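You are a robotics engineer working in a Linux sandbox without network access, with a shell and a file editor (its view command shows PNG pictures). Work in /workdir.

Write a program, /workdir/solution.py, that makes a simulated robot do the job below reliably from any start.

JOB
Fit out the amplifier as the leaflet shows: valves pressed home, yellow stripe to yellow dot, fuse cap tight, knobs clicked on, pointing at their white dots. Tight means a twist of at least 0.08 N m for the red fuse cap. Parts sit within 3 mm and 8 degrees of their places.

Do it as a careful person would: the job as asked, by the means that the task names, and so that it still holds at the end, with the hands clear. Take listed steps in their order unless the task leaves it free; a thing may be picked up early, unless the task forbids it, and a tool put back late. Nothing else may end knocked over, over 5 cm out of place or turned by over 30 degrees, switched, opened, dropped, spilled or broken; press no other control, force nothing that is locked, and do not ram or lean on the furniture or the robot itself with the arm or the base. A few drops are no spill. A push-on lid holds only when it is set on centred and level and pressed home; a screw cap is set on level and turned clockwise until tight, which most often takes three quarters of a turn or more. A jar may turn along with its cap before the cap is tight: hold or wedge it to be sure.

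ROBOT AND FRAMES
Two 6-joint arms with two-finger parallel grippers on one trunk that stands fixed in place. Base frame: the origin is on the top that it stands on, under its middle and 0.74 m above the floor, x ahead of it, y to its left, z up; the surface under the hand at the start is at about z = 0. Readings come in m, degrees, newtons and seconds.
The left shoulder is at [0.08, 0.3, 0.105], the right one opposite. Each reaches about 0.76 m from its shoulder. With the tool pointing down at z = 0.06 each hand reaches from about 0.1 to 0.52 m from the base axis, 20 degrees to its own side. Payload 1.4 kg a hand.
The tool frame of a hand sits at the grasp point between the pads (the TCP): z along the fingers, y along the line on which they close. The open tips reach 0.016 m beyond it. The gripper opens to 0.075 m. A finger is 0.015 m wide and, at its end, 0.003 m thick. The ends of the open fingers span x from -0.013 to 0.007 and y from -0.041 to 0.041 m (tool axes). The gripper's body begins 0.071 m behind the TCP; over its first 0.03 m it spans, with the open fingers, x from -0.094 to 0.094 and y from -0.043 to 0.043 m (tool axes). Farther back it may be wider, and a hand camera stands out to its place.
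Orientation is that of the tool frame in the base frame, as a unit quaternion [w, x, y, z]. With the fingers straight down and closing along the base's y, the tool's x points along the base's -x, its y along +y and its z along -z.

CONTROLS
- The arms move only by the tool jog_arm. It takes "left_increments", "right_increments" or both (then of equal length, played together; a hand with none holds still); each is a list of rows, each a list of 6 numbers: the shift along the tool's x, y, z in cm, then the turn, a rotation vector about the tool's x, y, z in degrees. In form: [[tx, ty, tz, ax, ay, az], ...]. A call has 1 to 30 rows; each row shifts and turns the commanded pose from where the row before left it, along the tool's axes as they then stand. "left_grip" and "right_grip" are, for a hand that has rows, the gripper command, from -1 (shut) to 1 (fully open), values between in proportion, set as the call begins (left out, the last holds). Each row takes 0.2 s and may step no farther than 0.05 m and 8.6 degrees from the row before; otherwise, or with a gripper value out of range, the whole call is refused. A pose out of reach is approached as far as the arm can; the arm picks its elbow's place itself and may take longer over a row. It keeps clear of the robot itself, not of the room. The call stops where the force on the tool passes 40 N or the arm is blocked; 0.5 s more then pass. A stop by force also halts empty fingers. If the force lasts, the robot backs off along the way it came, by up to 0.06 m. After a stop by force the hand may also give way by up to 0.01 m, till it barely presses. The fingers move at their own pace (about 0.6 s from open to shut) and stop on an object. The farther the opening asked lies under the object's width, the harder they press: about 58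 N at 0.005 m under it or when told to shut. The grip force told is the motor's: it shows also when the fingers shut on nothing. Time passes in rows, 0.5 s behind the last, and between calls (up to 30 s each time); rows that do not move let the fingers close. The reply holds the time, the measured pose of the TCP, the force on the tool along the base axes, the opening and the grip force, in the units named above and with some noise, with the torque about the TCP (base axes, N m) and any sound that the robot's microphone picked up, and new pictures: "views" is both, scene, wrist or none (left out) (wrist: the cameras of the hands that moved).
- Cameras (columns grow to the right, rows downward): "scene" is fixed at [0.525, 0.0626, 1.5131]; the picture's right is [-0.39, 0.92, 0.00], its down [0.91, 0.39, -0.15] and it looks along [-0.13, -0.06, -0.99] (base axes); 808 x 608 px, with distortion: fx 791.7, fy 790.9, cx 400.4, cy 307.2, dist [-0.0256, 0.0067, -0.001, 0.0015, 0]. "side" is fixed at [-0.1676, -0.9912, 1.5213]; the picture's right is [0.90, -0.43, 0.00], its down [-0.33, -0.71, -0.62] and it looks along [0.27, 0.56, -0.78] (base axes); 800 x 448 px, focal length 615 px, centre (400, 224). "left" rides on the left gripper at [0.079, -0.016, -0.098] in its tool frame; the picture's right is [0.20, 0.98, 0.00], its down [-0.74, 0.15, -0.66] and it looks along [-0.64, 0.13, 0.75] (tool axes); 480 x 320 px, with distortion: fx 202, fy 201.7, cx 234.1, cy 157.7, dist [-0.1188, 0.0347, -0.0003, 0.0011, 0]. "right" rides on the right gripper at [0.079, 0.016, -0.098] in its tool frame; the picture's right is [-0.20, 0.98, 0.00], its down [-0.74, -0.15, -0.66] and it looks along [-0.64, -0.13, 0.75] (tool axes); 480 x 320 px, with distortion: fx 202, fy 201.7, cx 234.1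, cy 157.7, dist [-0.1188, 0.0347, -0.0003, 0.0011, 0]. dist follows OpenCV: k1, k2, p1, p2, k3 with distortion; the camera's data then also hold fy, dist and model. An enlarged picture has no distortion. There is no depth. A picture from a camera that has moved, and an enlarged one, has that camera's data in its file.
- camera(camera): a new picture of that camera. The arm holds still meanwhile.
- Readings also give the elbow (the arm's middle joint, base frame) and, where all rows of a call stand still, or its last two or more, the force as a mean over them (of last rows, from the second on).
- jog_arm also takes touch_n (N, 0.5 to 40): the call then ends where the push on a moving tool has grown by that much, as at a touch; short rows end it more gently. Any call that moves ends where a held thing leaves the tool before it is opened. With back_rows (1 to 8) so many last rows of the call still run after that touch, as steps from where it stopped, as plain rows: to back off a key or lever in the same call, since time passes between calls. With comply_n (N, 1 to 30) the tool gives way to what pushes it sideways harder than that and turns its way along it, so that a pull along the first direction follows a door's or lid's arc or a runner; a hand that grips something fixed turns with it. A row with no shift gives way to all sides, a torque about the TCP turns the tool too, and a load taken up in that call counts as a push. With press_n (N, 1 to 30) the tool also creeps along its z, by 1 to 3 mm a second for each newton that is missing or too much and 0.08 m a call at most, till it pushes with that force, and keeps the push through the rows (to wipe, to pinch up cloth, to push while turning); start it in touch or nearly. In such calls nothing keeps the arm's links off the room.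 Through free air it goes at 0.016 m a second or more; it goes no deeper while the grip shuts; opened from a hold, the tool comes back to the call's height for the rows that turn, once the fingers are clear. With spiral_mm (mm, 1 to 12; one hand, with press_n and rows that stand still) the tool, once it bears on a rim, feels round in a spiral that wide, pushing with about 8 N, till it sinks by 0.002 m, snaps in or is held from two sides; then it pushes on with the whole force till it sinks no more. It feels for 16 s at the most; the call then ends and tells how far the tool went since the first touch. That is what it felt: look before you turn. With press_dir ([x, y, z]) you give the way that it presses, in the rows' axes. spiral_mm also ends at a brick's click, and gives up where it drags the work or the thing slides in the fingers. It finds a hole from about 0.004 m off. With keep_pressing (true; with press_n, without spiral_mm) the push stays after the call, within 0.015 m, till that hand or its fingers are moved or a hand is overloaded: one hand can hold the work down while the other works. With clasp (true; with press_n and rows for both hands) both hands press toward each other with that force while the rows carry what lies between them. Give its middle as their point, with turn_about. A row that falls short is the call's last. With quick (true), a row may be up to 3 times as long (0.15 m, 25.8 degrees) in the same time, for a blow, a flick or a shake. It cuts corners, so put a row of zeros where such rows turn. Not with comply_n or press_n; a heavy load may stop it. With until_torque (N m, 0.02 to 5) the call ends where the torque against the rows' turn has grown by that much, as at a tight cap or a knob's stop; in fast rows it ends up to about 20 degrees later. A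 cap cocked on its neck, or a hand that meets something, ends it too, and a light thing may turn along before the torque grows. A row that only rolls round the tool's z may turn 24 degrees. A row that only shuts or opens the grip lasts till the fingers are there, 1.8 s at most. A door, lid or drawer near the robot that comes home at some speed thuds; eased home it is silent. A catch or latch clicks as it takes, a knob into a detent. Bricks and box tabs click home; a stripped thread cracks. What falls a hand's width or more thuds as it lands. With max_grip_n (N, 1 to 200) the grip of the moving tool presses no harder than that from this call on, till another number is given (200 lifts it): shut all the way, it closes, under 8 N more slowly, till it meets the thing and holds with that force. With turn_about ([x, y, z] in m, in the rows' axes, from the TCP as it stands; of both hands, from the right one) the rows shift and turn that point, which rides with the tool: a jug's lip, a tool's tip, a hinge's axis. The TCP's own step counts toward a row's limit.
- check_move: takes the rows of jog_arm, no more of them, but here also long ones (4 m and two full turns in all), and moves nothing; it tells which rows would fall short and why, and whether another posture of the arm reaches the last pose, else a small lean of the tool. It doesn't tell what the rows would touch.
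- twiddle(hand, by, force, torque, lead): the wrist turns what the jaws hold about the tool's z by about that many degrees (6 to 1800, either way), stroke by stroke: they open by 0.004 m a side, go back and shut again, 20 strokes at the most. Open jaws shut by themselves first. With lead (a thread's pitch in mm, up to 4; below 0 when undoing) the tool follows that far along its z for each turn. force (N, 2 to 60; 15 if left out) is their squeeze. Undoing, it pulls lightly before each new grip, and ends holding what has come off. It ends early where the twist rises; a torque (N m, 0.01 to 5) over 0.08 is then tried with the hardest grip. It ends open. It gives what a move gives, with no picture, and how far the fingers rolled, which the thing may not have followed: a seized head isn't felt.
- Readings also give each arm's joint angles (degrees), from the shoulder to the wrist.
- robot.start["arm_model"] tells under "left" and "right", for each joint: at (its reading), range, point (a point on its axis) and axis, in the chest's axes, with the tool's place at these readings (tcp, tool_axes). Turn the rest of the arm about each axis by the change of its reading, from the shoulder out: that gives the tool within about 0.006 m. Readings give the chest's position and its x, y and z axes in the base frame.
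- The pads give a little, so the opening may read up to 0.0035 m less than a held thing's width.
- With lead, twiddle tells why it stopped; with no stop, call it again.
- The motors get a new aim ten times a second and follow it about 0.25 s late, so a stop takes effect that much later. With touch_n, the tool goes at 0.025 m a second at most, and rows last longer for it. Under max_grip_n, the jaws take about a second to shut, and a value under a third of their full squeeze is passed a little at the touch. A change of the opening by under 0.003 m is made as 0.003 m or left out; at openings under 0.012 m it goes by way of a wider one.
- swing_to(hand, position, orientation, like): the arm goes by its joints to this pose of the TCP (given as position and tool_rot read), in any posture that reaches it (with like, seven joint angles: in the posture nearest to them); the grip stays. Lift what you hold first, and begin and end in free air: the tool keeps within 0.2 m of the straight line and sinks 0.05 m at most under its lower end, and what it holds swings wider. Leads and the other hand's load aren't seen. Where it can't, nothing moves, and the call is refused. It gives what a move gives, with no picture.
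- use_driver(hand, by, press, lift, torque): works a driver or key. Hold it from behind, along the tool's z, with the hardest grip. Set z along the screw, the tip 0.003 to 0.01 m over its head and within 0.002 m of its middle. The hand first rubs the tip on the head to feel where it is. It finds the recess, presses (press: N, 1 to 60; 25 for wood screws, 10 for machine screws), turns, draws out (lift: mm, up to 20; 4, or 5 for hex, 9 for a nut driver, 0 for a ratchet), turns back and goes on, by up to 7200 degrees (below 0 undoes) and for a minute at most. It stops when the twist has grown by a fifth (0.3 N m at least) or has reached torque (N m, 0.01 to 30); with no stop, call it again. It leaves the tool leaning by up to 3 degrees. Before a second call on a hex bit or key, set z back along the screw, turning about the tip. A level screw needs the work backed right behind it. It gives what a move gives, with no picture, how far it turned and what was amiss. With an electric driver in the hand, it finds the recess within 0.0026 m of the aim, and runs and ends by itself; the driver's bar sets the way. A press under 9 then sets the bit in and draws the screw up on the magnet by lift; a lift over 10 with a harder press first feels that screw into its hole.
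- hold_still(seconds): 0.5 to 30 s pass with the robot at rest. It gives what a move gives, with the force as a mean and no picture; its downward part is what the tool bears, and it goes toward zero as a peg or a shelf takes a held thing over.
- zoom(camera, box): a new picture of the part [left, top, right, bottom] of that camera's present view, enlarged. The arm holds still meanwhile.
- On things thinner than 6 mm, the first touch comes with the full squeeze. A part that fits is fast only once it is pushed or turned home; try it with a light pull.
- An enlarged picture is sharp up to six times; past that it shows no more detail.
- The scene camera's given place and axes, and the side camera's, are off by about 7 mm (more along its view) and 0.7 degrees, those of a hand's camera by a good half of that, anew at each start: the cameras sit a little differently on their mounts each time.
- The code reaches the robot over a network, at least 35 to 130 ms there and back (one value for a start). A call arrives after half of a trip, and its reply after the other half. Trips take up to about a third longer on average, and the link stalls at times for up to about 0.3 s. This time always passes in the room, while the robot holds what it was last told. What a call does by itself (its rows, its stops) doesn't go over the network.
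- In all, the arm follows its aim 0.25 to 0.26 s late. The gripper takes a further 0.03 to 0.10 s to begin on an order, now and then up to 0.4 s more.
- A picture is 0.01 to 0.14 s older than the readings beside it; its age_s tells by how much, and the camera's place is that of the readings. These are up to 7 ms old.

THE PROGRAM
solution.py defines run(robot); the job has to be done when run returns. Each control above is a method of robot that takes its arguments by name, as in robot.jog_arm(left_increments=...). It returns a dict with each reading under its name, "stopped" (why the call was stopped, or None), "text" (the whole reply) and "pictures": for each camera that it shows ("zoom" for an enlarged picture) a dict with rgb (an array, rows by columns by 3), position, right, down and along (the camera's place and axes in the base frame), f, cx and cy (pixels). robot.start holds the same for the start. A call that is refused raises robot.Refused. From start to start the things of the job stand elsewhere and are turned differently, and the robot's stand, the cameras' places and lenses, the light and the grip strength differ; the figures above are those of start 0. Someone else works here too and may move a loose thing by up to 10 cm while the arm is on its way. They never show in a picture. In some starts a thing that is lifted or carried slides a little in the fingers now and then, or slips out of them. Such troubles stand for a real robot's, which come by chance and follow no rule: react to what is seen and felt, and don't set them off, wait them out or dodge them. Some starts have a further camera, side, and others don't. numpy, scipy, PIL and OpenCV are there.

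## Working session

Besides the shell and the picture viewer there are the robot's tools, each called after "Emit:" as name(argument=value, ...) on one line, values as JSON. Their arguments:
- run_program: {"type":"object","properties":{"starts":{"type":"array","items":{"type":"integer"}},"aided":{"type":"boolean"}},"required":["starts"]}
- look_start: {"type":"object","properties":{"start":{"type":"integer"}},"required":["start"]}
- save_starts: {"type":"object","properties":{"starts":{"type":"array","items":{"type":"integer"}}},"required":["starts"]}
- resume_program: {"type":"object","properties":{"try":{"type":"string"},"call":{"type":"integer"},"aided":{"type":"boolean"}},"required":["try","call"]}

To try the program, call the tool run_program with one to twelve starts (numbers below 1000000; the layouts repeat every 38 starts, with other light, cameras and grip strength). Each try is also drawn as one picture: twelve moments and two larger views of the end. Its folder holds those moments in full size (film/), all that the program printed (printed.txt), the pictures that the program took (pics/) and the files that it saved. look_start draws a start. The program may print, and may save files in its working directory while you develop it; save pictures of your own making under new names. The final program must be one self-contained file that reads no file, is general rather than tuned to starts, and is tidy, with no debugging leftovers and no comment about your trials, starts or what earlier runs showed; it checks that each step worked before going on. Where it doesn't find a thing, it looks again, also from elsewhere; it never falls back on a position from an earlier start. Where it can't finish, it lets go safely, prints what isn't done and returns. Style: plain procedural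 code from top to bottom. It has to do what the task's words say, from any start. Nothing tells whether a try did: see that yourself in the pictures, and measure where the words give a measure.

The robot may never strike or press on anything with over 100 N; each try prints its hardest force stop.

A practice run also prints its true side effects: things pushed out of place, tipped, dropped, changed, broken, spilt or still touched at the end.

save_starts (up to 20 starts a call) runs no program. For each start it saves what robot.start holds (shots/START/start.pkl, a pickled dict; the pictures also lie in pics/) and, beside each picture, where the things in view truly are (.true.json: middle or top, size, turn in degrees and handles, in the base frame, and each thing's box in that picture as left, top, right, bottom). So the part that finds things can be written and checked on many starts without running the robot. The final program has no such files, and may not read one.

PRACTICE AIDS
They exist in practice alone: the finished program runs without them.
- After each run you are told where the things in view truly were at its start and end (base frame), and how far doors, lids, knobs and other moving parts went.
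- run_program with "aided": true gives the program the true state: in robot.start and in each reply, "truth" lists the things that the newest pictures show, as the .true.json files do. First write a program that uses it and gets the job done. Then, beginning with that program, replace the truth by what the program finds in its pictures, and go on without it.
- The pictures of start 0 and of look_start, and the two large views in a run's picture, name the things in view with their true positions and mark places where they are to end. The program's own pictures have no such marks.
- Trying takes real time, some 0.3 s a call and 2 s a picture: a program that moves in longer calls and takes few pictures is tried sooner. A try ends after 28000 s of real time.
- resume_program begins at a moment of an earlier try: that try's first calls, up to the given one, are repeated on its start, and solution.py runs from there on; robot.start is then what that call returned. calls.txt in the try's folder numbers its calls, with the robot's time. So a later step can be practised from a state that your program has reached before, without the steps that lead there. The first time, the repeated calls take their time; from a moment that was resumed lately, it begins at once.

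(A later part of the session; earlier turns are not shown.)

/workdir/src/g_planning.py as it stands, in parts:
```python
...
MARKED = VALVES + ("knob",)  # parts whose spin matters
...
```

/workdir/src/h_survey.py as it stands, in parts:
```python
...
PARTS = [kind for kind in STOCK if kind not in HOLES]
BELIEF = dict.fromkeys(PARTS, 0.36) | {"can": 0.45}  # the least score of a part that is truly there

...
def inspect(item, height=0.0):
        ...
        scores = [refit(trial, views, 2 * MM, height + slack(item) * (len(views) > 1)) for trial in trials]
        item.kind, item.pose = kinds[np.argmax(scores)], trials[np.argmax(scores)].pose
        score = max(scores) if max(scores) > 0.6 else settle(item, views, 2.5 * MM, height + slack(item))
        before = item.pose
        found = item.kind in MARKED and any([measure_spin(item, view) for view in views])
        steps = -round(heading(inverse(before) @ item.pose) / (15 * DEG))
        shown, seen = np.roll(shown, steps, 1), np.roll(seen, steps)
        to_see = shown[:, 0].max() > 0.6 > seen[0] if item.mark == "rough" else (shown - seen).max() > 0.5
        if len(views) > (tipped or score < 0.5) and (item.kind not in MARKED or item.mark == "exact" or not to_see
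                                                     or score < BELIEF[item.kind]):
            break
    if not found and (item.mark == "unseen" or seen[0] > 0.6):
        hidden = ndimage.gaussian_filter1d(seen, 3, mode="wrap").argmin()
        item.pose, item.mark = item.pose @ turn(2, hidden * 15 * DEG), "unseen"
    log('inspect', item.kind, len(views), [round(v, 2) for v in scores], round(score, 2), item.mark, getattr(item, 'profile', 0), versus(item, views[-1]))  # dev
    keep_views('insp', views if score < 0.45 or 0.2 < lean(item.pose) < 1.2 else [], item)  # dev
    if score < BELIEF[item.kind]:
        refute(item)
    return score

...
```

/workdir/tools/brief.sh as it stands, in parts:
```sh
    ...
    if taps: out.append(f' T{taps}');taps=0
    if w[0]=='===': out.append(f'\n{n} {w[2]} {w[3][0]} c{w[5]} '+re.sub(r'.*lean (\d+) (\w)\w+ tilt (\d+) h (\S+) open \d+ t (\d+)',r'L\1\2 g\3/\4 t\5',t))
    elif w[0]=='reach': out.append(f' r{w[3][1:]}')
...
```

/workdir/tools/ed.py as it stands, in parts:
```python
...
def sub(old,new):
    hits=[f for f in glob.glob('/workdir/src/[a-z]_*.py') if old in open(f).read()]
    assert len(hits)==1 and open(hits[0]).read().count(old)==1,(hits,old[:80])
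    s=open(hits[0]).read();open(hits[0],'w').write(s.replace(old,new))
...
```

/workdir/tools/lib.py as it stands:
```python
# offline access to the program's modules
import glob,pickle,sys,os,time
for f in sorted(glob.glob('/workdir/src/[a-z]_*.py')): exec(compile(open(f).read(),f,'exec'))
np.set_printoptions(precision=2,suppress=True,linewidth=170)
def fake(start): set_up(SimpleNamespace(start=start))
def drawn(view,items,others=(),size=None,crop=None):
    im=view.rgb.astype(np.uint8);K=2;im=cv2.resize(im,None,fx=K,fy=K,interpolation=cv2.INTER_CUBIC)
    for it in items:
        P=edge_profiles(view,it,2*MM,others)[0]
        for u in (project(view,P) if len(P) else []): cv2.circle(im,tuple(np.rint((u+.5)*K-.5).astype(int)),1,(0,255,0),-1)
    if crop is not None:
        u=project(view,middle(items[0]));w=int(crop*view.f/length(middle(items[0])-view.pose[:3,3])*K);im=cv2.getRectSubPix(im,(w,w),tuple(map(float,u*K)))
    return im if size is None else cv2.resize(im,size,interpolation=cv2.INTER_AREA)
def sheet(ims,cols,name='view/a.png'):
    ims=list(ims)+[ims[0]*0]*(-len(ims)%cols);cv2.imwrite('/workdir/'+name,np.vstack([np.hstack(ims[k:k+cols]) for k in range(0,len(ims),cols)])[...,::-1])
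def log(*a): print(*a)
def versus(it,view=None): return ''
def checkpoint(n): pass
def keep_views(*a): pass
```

```bash
cd /workdir; cat src/g_planning.py; cat dev/harness.py dev/full.py; cat tools/ed.py tools/build.sh
```

```text
# ---------------------------------------------------------------- choosing grips and places

# Ways to grip each part: at which height, how far toward the fingertips, how wide it is there (mm), and a cost.
GRIPS = {"tall": [(38, 7, 29, 0), (52, 7, 29, 0), (66, 7, 29, 0), (52, 11.5, 29, 1), (11, 11.5, 32, 1)],
         "short": [(38, 7, 28, 0), (38, 11.5, 28, 1), (11, 11.5, 32, 1)],
         "fat": [(58, 5, 44, 0), (58, 11, 44, 1), (11, 11.5, 32, 1.5)],
         "can": [(52, 7, 39, 0), (67, 7, 39, 0)],
         "fuse": [(28, 11, 6, 0)], "cap": [(19, 9, 26, 0)], "knob": [(12, 9, 24, 0)]}
SQUEEZE = {"tall": 50, "short": 50, "fat": 50, "can": 11, "fuse": 18, "cap": 28, "knob": 50}  # N
STEPS = 36
SPINS = np.arange(STEPS) * 2 * np.pi / STEPS
TILTS = np.array([0, 10, 20, 32, 45, 56, 67, 78, 90, 105, 120, 135, 148]) * DEG
MARKED = VALVES + ("knob",)  # parts whose spin matters
# How far above its seat a part first touches the chassis, and where else it may catch on the way down (mm).
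LEDGES = {"tall": (13,), "short": (13,), "fat": (13,), "can": (72, 35, 14), "fuse": (18,), "cap": (17, 7), "knob": (12,)}


def grip_families(kind):
    """For each way to grip a part: tool poses in its frame by azimuth and tilt, the width, and the cost."""
    families = []
    for height, depth, width, cost in GRIPS[kind]:
        grips = shift(height * MM * UP) @ turn(1, np.pi + np.r_[TILTS, -TILTS[1:]]) @ shift(-depth * MM * UP)
        balls = np.vstack([finger_balls((width + 1) * MM), body_balls("left")])
        grips = grips[(solid_distance(SOLIDS[kind], carry(grips, balls[:, :3])) > balls[:, 3]).all(1)]
        families.append((turn(2, SPINS)[:, None] @ grips, width * MM, cost))
    return families


def backed_off(hand, kind, poses, grips):
    """Tool poses from which open fingers slide straight onto a part; pitched outward where the wrist needs it."""
    down, across = np.maximum(-grips[..., 2, 2], 1e-3), np.maximum(length(grips[..., :2, 2]), 1e-3)
    over_top = (HEIGHT[kind] + 10 * MM + 6 * MM * across - carry(grips, FINGERTIP)[..., 2]) / down
    distance = np.minimum(over_top, (GRIPS[kind][0][2] / 2 + 12) * MM / across + 10 * MM)
    plain = poses @ grips @ shift(np.multiply.outer(-distance, UP))
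    tip = carry(plain, FINGERTIP)
    pivot = shift(tip) @ turn(2, np.arctan2(*(tip - shoulder(hand)).T[1::-1]).T)
    pitched = pivot @ turn(1, -12 * DEG) @ inverse(pivot) @ plain
    return np.where((joints_for(hand, plain)[1] > 5 * DEG)[..., None, None], plain, pitched)


def grip_costs(hand, item, poses, grips, rise, opening):
    """How awkward it is to take or leave a part at poses with grips; infinite where it cannot be done.

    The part has to `rise` straight up, and the fingers need room to stand at an `opening`.
    Grips that are only planned need more room, as they never come out quite so.
    """
    least_room, least_gap = (0.7 * DEG, 0.2 * MM) if item is S.arm[hand].held and grips.ndim == 2 else (2.5 * DEG, 1.2 * MM)
    poses, grips = np.broadcast_arrays(poses, grips)
    tools = poses @ grips
    costs, able = np.full(tools.shape[:-2], np.inf), nominal_joints(hand, tools)[1] & (tools[..., 2, 2] < 0.3)
    able &= (carry(tools, body_balls(hand)[:, :3])[..., 2] > 0.01).all(-1)
    tools, backed = tools[able], backed_off(hand, item.kind, poses[able], grips[able])
    joints, room = joints_for(hand, np.stack([tools, backed, lifted(tools, rise)]))
    room = np.minimum(room, 82 * DEG - np.abs(joints[..., 4])).min(0)
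    free = np.where((room > least_room) & (np.ptp(joints, axis=0).max(-1) < 50 * DEG), np.inf, 0.0)
    things = [other for other in S.things if other is not item] + arm_things(OTHER[hand], parked(OTHER[hand]))
    for along in (0.0, 1.0, 0.5):
        left = free > least_gap
        rows = joints[0][left] + along * (joints[1][left] - joints[0][left])
        free[left] = np.minimum(free[left], clearance(hand, rows, finger_balls(opening), things, 0.012) - 3 * MM * along)
    found = np.maximum(1.5 - room / (7 * DEG), 0) ** 2 + np.maximum(1.6 - free / (5 * MM), 0) ** 2
    for rows in joints[:2, free > least_gap]:
        found[free > least_gap] += np.clip(2 - own_gap(hand, rows, finger_balls(opening)) / 0.015, 0, 2)
    for failed in S.shunned:
        apart = np.linalg.norm((tools - failed)[:, :3], axis=1) @ [0, 1, 2, 50]
        found += 4 * np.exp(-apart ** 2)
    costs[able] = np.where(free > least_gap, found, np.inf)
    return costs


def leaving_costs(hand, item, sites, grips, width):
    """Costs, by site, spin and grip, of setting a part down; the first site is its seat in the amplifier."""
    tilt = np.arccos(np.clip(-grips[..., 2, 2], -1, 1))
    costs = []
    for number, site in enumerate(sites):
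        poses = site @ turn(2, SPINS) if grips.ndim == 2 else site
        rise = (7 + LEDGES[item.kind][0]) * MM if number == 0 else 0.02
        slant = tilt / (30 * DEG) if number == 0 else tilt / (90 * DEG) * (lean(site) < 1)
        costs.append(grip_costs(hand, item, poses, grips, rise, width + 8 * MM) + slant ** 2)
    return np.array(costs)


def table_spots(item, count):
    """Free places on the table, spread out, the nearest to the amplifier first."""
    spots = lattice(np.arange(0.16, 0.5, 0.02), np.arange(-0.5, 0.5, 0.02), [0])
    room = gap(spots[:, None] + 0.02 * UP, 0.0, [other for other in S.things if other is not item] + fixed_things(), -1.0, 0.1)
    spots = spots[room > 0.035 + HEIGHT[item.kind] / 2]
    merit, chosen = -length(spots - S.chassis.pose[:3, 3]) - np.abs(spots[:, 1]), []
    while len(chosen) < count and np.isfinite(merit).any():
        chosen.append(spots[merit.argmax()])
        merit[length(spots - chosen[-1]) < 0.07] = -np.inf
    return chosen


def resting_sites(item, choice):
    """Poses in which a part may be set down on its way: none, upright ones, or also lying ones."""
    sites = []
    if choice > 0 and item.kind in VALVES:
        others = [other for other in solid_things(item) if other.kind not in HOLES]
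        sites += [hole for hole in holes() if overlap("can", hole, others) < 0]
    elif choice > 0 and item.kind == "fuse":
        sites += [block.pose @ shift(FUSE_HOLE - 14 * MM * UP) for block in S.things if block.kind == "small block"]
    elif choice > 0:
        sites += [shift(spot) for spot in table_spots(item, 6)]
    if choice > 1:
        lying = resting(item.kind, LEANS[item.kind][0] * DEG if item.kind in VALVES else np.pi / 2)
        sites += [shift(spot + 2 * MM * UP) @ turn(2, angle) @ lying for spot in table_spots(item, 5) for angle in SPINS[::6]]
    return sites


def prospects(item, seat, choice):
    """Sites for a part, and the costs of the rest of its way: from each site and spin, and from each grip.

    A valve is seated only once its stripe has shown plainly, in the hand or standing in a block.  So the
    costs by hand and grip come twice: with the stripe's place exactly known, and without.
    """
    sites, families = [seat] + resting_sites(item, choice), grip_families(item.kind)
    costs = np.concatenate([np.stack([leaving_costs(hand, item, sites, grips, width) + cost / 2 for hand in SIDE], 1)
                            for grips, width, cost in families], -1).astype(np.float32)
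    doubled = np.concatenate([costs, costs], 2)
    spun = [doubled[:, :, k:k + STEPS] for k in range(STEPS)]  # spin, site, hand, azimuth, tilt
    remaining = np.full((len(sites), STEPS), np.inf, np.float32)
    remaining[0, :1 if item.kind in MARKED else STEPS] = 0
    seating = np.min([some[0] + rest for some, rest in zip(spun, remaining[0])], 0)
    cameras = carry(np.concatenate([grips for grips, _, _ in families], 1), S.arm["left"].mount[:3, 3] * [1, 0, 1])
    in_hand = unit(cameras - np.array([16, 0, 11]) * MM)[..., 0] > 0.33
    toward = [unit(shoulder(nearer_first(site[:3, 3])[0]) - site[:3, 3]) for site in sites]
    on_site = np.array([((site @ turn(2, SPINS))[:, :3, 0] @ way > 0.3) & (lean(site) < 1) for site, way in zip(sites, toward)])
    for _ in range(5):
        detour = np.min([(some[1:] + rest[1:, None, None, None]).min(0, initial=np.inf) for some, rest in zip(spun, remaining.T)], 0)
        sure = np.minimum(detour, seating)
        unsure = np.where(in_hand | (item.kind not in VALVES), sure, detour)
        for spin, some in enumerate(spun):
            remaining[1:, spin] = 3 + (some[1:] + np.where(on_site[1:, spin, None, None, None], sure, unsure)).min((1, 2, 3))
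    return SimpleNamespace(sites=sites, remaining=remaining, seating=seating, sure=sure, unsure=unsure)


def nearer_first(point):
    return sorted(SIDE, key=lambda hand: length(point - shoulder(hand)))


PLAYS = (7 * MM, 3.5 * MM)  # room on either side between the open fingers and a part


def taking_costs(item, pose):
    """Costs, by play, hand, azimuth and tilt, of taking a part up from a pose."""
    families = grip_families(item.kind)
    return np.array([[np.hstack([grip_costs(hand, item, pose, grips, 0.022, width + 2 * play) + cost / 2
                                 for grips, width, cost in families]) + (play < 5 * MM) for hand in SIDE]
                     for play in PLAYS])


def plan(item, seat):
    """The first grip on the cheapest way to a part's seat, with set-downs and new grips where needed."""
    taking, known = taking_costs(item, item.pose), item.mark == "exact" and lean(item.pose) < 1
    if not np.isfinite(taking).any():
        return None
    for choice in range(3):
        ahead = prospects(item, seat, choice)
        total = taking + (ahead.sure if known else ahead.unsure)
        if total.min() < taking.min() + 4 + 7 * choice:
            break
    play, hand, azimuth, tilt = best = np.unravel_index(total.argmin(), total.shape)
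    grip, width = [(grip, width) for grips, width, _ in grip_families(item.kind) for grip in grips[azimuth]][tilt]
    direct = (known or item.kind not in MARKED) and ahead.seating[best[1:]] <= ahead.sure[best[1:]]
    route = SimpleNamespace(cost=total.min(), item=item, hand=list(SIDE)[hand], grip=grip, width=width,
                            opening=width + 2 * PLAYS[play], seat=seat, direct=direct, tries=0)
    return route if np.isfinite(route.cost) else None


def cradles(item):
    """Tool poses, in a lying part's frame, in which half open fingertips rest on it; with the opening and a cost."""
    for height, width in sorted({(height * MM, width * MM) for height, _, width, _ in GRIPS[item.kind]}):
        for share, cost in ((0.75, 0.0), (0.5, 1.0)):
            roll, slant, flip = lattice(np.arange(-30, 31, 10) * DEG, np.arange(-60, 61, 15) * DEG, (0, np.pi)).T
            tips = np.outer(np.sqrt(1 - share ** 2) * width / 2 + 6 * MM * np.abs(np.sin(slant)), [1, 0, 0]) + height * UP
            grips = (turn(2, np.arctan2(*item.pose[2, 1::-1]) + roll) @ shift(tips) @ turn(1, slant - np.pi / 2)
                     @ turn(2, flip) @ shift(-FINGERTIP))
            yield grips, share * width, cost + (roll / (25 * DEG)) ** 2 + (slant / (60 * DEG)) ** 2


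def plan_drag(item):
    """A way to drag a lying part over the table to where the fingers get round it."""
    balls, others = part_balls(item.kind), [other for other in S.things if other is not item] + fixed_things()
    moves = np.arange(0, 0.14, 0.012)[:, None] * turn(2, SPINS + heading(item.pose @ turn(1, -np.pi / 2)))[:, None, :3, 0]
    poses = shift(moves) @ item.pose
    room = gap(carry(poses, balls[:, :3]).reshape(-1, len(balls), 3), balls[:, 3], others, -1.0).reshape(moves.shape[:2])
    ways = np.where(np.minimum.accumulate(room, 1) > min(room[0, 0], 2 * MM) - 2 * MM, length(moves) / 0.04, np.inf)
    options = []
    for hand in SIDE:
        for grips, opening, extra in cradles(item):
            costs = grip_costs(hand, item, item.pose, grips, 0.01, opening) + extra
            options += [(cost, hand, grip, opening, more) for cost, grip, more in zip(costs, grips, extra) if cost < np.inf]
    options = sorted(options, key=lambda option: option[0])[:12]
    if not options:
        return None
    along = np.array([np.maximum.accumulate(grip_costs(hand, item, poses, grip, 0.01, opening), 1) + more
                      for _, hand, grip, opening, more in options])
    totals, tried = along.min(0) + ways + np.maximum(3 - room / (8 * MM), 0) ** 2, []
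    totals[:, :2] = np.inf
    while np.isfinite(totals).any() and len(tried) < 10:
        way, step = np.unravel_index(totals.argmin(), totals.shape)
        tried.append((totals[way, step] + 2 * min(taking_costs(item, poses[way, step]).min(), 15), way, step))
        totals[length(moves - moves[way, step]) < 0.02] = np.inf
    if not tried:
        return None
    cost, way, step = min(tried)
    _, hand, grip, opening, _ = options[along[:, way, step].argmin()]
    return SimpleNamespace(cost=cost, item=item, hand=hand, grip=grip, opening=opening, move=moves[way, step])


def choose_place(route):
    """The best pose in which to leave the part as it is now held, and whether that is its seat.

    After two failures the seat is left for another grip, after three only the table will do.
    """
    item, grip = route.item, inverse(S.arm[route.hand].hold)
    for choice in range(3):
        ahead = prospects(item, route.seat, choice)
        sites, remaining = ahead.sites, ahead.remaining
        remaining[1:] = np.minimum(remaining[1:], 99)
        remaining[0] += np.inf if route.tries > 2 or (item.kind in MARKED and item.mark != "exact") else 0
        remaining[[route.tries > 3 and in_block(item.kind, site) is not None for site in sites]] = np.inf
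        total = leaving_costs(route.hand, item, sites, grip, route.width) + remaining
        site, spin = np.unravel_index(total.argmin(), total.shape)
        if total.min() < (4 + 7 * choice if choice < 2 else np.inf):
            return sites[site] @ turn(2, SPINS[spin]), site == 0
    return any_place(route), False


def any_place(route):
    """A pose in which to leave a part low over the table, leaning as it now hangs in the fingers."""
    hand, item, arm = route.hand, route.item, S.arm[route.hand]
    pose = tool(hand) @ arm.hold
    pose = shift([-pose[0, 3], -pose[1, 3], 3 * MM - lowest(hand, arm.joints, load_balls(hand))]) @ pose
    poses = np.concatenate([shift(spot) @ turn(2, SPINS) @ pose for spot in table_spots(item, 20)])
    costs = grip_costs(hand, item, poses, inverse(arm.hold), 0.02, route.width + 8 * MM)
    if not np.isfinite(costs).any():
        raise Setback(f"there is no place for the {NAMES[item.kind]}")
    route.tries = max(route.tries, 4)
    return poses[costs.argmin()]


def in_block(kind, pose):
    """The block in which a part at this pose stands, if any."""
    return next((item for item in S.things if item.kind in HOLES and overlap(kind, lifted(pose, -0.02), [item]) > 0), None)


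NAMES = {"tall": "tall valve", "short": "short valve", "fat": "fat valve", "can": "screening can", "fuse": "fuse",
         "cap": "fuse cap", "knob": "knob"}


def seats():
    """The parts' kinds and seats, in the chassis frame, in the order of the leaflet's steps."""
    valves = zip(["tall"] * 4 + ["fat"] + ["short"] * 2, shift(SOCKETS) @ turn(2, -np.pi / 2))
    cans = [("can", shift([x, y, PLATE])) for x, y, _ in SOCKETS[5:]]
    fuse = [("fuse", shift(HOLDER - 18 * MM * UP)), ("cap", shift(HOLDER - 7 * MM * UP))]
    knobs = [("knob", shift(shaft - 12 * MM * UP) @ turn(2, np.pi / 2)) for shaft in SHAFTS]
    return list(valves) + cans + fuse + knobs


# ======== development harness (not in the final program)
import pickle, time, traceback, os, glob, re
np.set_printoptions(precision=1, suppress=True, linewidth=200)
LOG = open('log.txt', 'w')
def log(*a):
    print(re.sub(r'np\.float\d+|np\.', '', ' '.join(['[%d]' % getattr(S, 'calls', 0)] + [('%.2f' % x if isinstance(x, (float, np.floating)) else str(x)) for x in a])), file=LOG, flush=True)
WALL = {}; LIMIT = 3000
class Counted:
    def __init__(self, robot):
        self.robot, self.start, self.Refused = robot, robot.start, robot.Refused
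    def __getattr__(self, name):
        def call(**k):
            S.calls += 1
            if S.reply['t'] > LIMIT if hasattr(S, 'reply') else 0: raise RuntimeError('time limit')
            t0 = time.time(); r = getattr(self.robot, name)(**k)
            w = WALL.setdefault(name, [0, 0]); w[0] += 1; w[1] += time.time() - t0
            if r.get('truth'):
                S.truth = r['truth']
                for t in S.truth:
                    if 'chassis' in t['name']: S.true_chassis = t
            if r.get('stopped') or r.get('heard') not in (None, 'snap'): log('  !!', name, r.get('stopped'), r.get('heard'))
            return r
        return call
def checkpoint(name):
    pickle.dump({k: v for k, v in vars(S).items() if k != 'robot'}, open(f'ck_{S.calls}.pkl', 'wb'))
def restore(robot, path):
    vars(S).update(pickle.load(open('/workdir/' + path, 'rb')))
    S.robot = Counted(robot)
TRUE_NAME = {'tall':'tall v','fat':'fat v','short':'short v','can':'screen','knob':'knob','cap':'fuse cap','large block':'large','small block':'small','fuse':'cartr'}
def snap(it, view):
    w = SimpleNamespace(**vars(view)); w.rgb = view.rgb.astype(np.uint8); w.colours = {}
    os.makedirs('v', exist_ok=True)
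    pickle.dump((w, it.kind, it.pose, [(o.kind, o.pose) for o in solid_things(it) if length(o.pose[:3, 3] - it.pose[:3, 3]) > .008 or o.kind != it.kind], getattr(S, 'truth', None)), open('v/%d.pkl' % S.calls, 'wb'))
def versus(it, view=None):
    if view: snap(it, view)
    if not getattr(S, 'truth', None) or not hasattr(S, 'true_chassis'): return ''
    c = S.true_chassis; F = S.chassis.pose @ inverse(shift([*c['centre'][:2], 0]) @ turn(2, c['yaw'] * DEG))
    mine = carry(it.pose, [0, 0, (HEIGHT[it.kind] - .013 * (it.kind in VALVES)) / 2])
    T = [t for t in S.truth if TRUE_NAME[it.kind] in t['name']]
    if not T: return '| no truth'
    t = min(T, key=lambda t: length(carry(F, np.array(t['centre'])) - mine))
    s = '| err %s lean %.0f/%.0f' % ((mine - carry(F, np.array(t['centre']))) * 1000, lean(it.pose) / DEG, t['tilt'])
    if it.kind in MARKED and lean(it.pose) < .2: s += ' spin %.0f' % (wrap(heading(it.pose) - heading(F) - (t['yaw'] + (90 if it.kind == 'knob' else -90)) * DEG) / DEG)
    return s
def keep(name, o):
    pickle.dump(o, open(name + '.pkl', 'wb'))
PATIENCE = 4
def work(kinds=PARTS):
    try:
        for kind, seat in seats():
            if kind in kinds:
                fit_part(kind, S.chassis.pose @ seat)
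    except Setback as e: print('GAVE UP', e); log('GAVE UP', e)
    for hand in SIDE: withdraw(hand)
def begin(robot):
    S.calls = 0; set_up(Counted(robot)); S.truth = robot.start.get('truth')
    for t in S.truth or []:
        if 'chassis' in t['name']: S.true_chassis = t
def guarded(f):
    t0 = time.process_time()
    try: f()
    except Exception:
        log(traceback.format_exc()); print(traceback.format_exc()[-300:])
    checkpoint('end'); log('END t', S.reply['t'], 'cpu', time.process_time() - t0, 'rss', __import__('resource').getrusage(0).ru_maxrss >> 10, {k: (n, round(w)) for k, (n, w) in WALL.items()})
def keep_views(name, views, item=None):
    if views:
        keep('%s_%d' % (name, S.calls), ([SimpleNamespace(**(vars(v) | {'colours': {}})) for v in views], item, S.things, getattr(S, 'truth', None), getattr(S, 'true_chassis', None)))
def run(robot):
    begin(robot)
    guarded(lambda: (prepare(), work()))
import glob
def sub(old,new):
    hits=[f for f in glob.glob('/workdir/src/[a-z]_*.py') if old in open(f).read()]
    assert len(hits)==1 and open(hits[0]).read().count(old)==1,(hits,old[:80])
    s=open(hits[0]).read();open(hits[0],'w').write(s.replace(old,new))
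def redef(name,new):
    import re
    for f in glob.glob('/workdir/src/[a-z]_*.py'):
        s=open(f).read();m=re.search(r'^def %s\(.*?(?=^\S|\Z)'%name,s,re.S|re.M) if ('def %s('%name) in s else None
        if m:
            m=re.compile(r'^def %s\(.*?\n(?=\n\n\S|\Z)'%name,re.S|re.M).search(s)
            open(f,'w').write(s[:m.start()]+(new.strip('\n')+'\n' if new else '')+s[m.end()+(0 if new else 2):]);return
    raise KeyError(name)
#!/bin/sh
# build.sh [dev script]: concatenate the modules (plus harness and a dev main) into solution.py; without one, drop the "# dev" lines
cd /workdir
if [ -n "$1" ]; then cat src/[a-z]_*.py dev/harness.py dev/$1.py > solution.py; else cat src/[a-z]_*.py | grep -v '# dev$' > solution.py; fi
python3 -m py_compile solution.py && wc -l solution.py
```

```bash
cd /workdir; export OMP_NUM_THREADS=1 OPENBLAS_NUM_THREADS=1
python3 - <<'E'
exec(open('tools/ed.py').read())
sub('''BELIEF = dict.fromkeys(PARTS, 0.36) | {"can": 0.45}''','''BELIEF = dict.fromkeys(PARTS, 0.36) | {"can": 0.45, "tall": 0.38}''')
sub('''        if len(views) > (tipped or score < 0.5) and (item.kind not in MARKED or item.mark == "exact" or not to_see
                                                     or score < BELIEF[item.kind]):
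            break
''','''        enough = len(views) > max(tipped, score < 0.5, 2 * (BELIEF[item.kind] - 0.05 < score < 0.48))
        if enough and (item.kind not in MARKED or item.mark == "exact" or not to_see or score < BELIEF[item.kind]):
            break
''')
s=open('tools/brief.sh').read()
s=s.replace("""    if w[0]=='===': out""","""    if w[0]=='===' and w[1]=='drag': out.append(f'\\n{n} DRAG '+' '.join(w[2:]))
    elif w[0]=='dragged': out.append(' '+t)
    elif w[0]=='key': out.append(f' k{w[1]}:{float(w[2]):.1f}' if float(w[2])>1.7 else '')
    elif w[0]=='stop': out.append(' stop'+w[1])
    elif w[0]=='===': out""")
open('tools/brief.sh','w').write(s)
E
tools/build.sh full; timeout 400 python3 tools/dry.py 38 | tail -3; tools/build.sh full
```

```text
2432 solution.py
robot time 1249 calls 679 cpu 84
2432 solution.py
```

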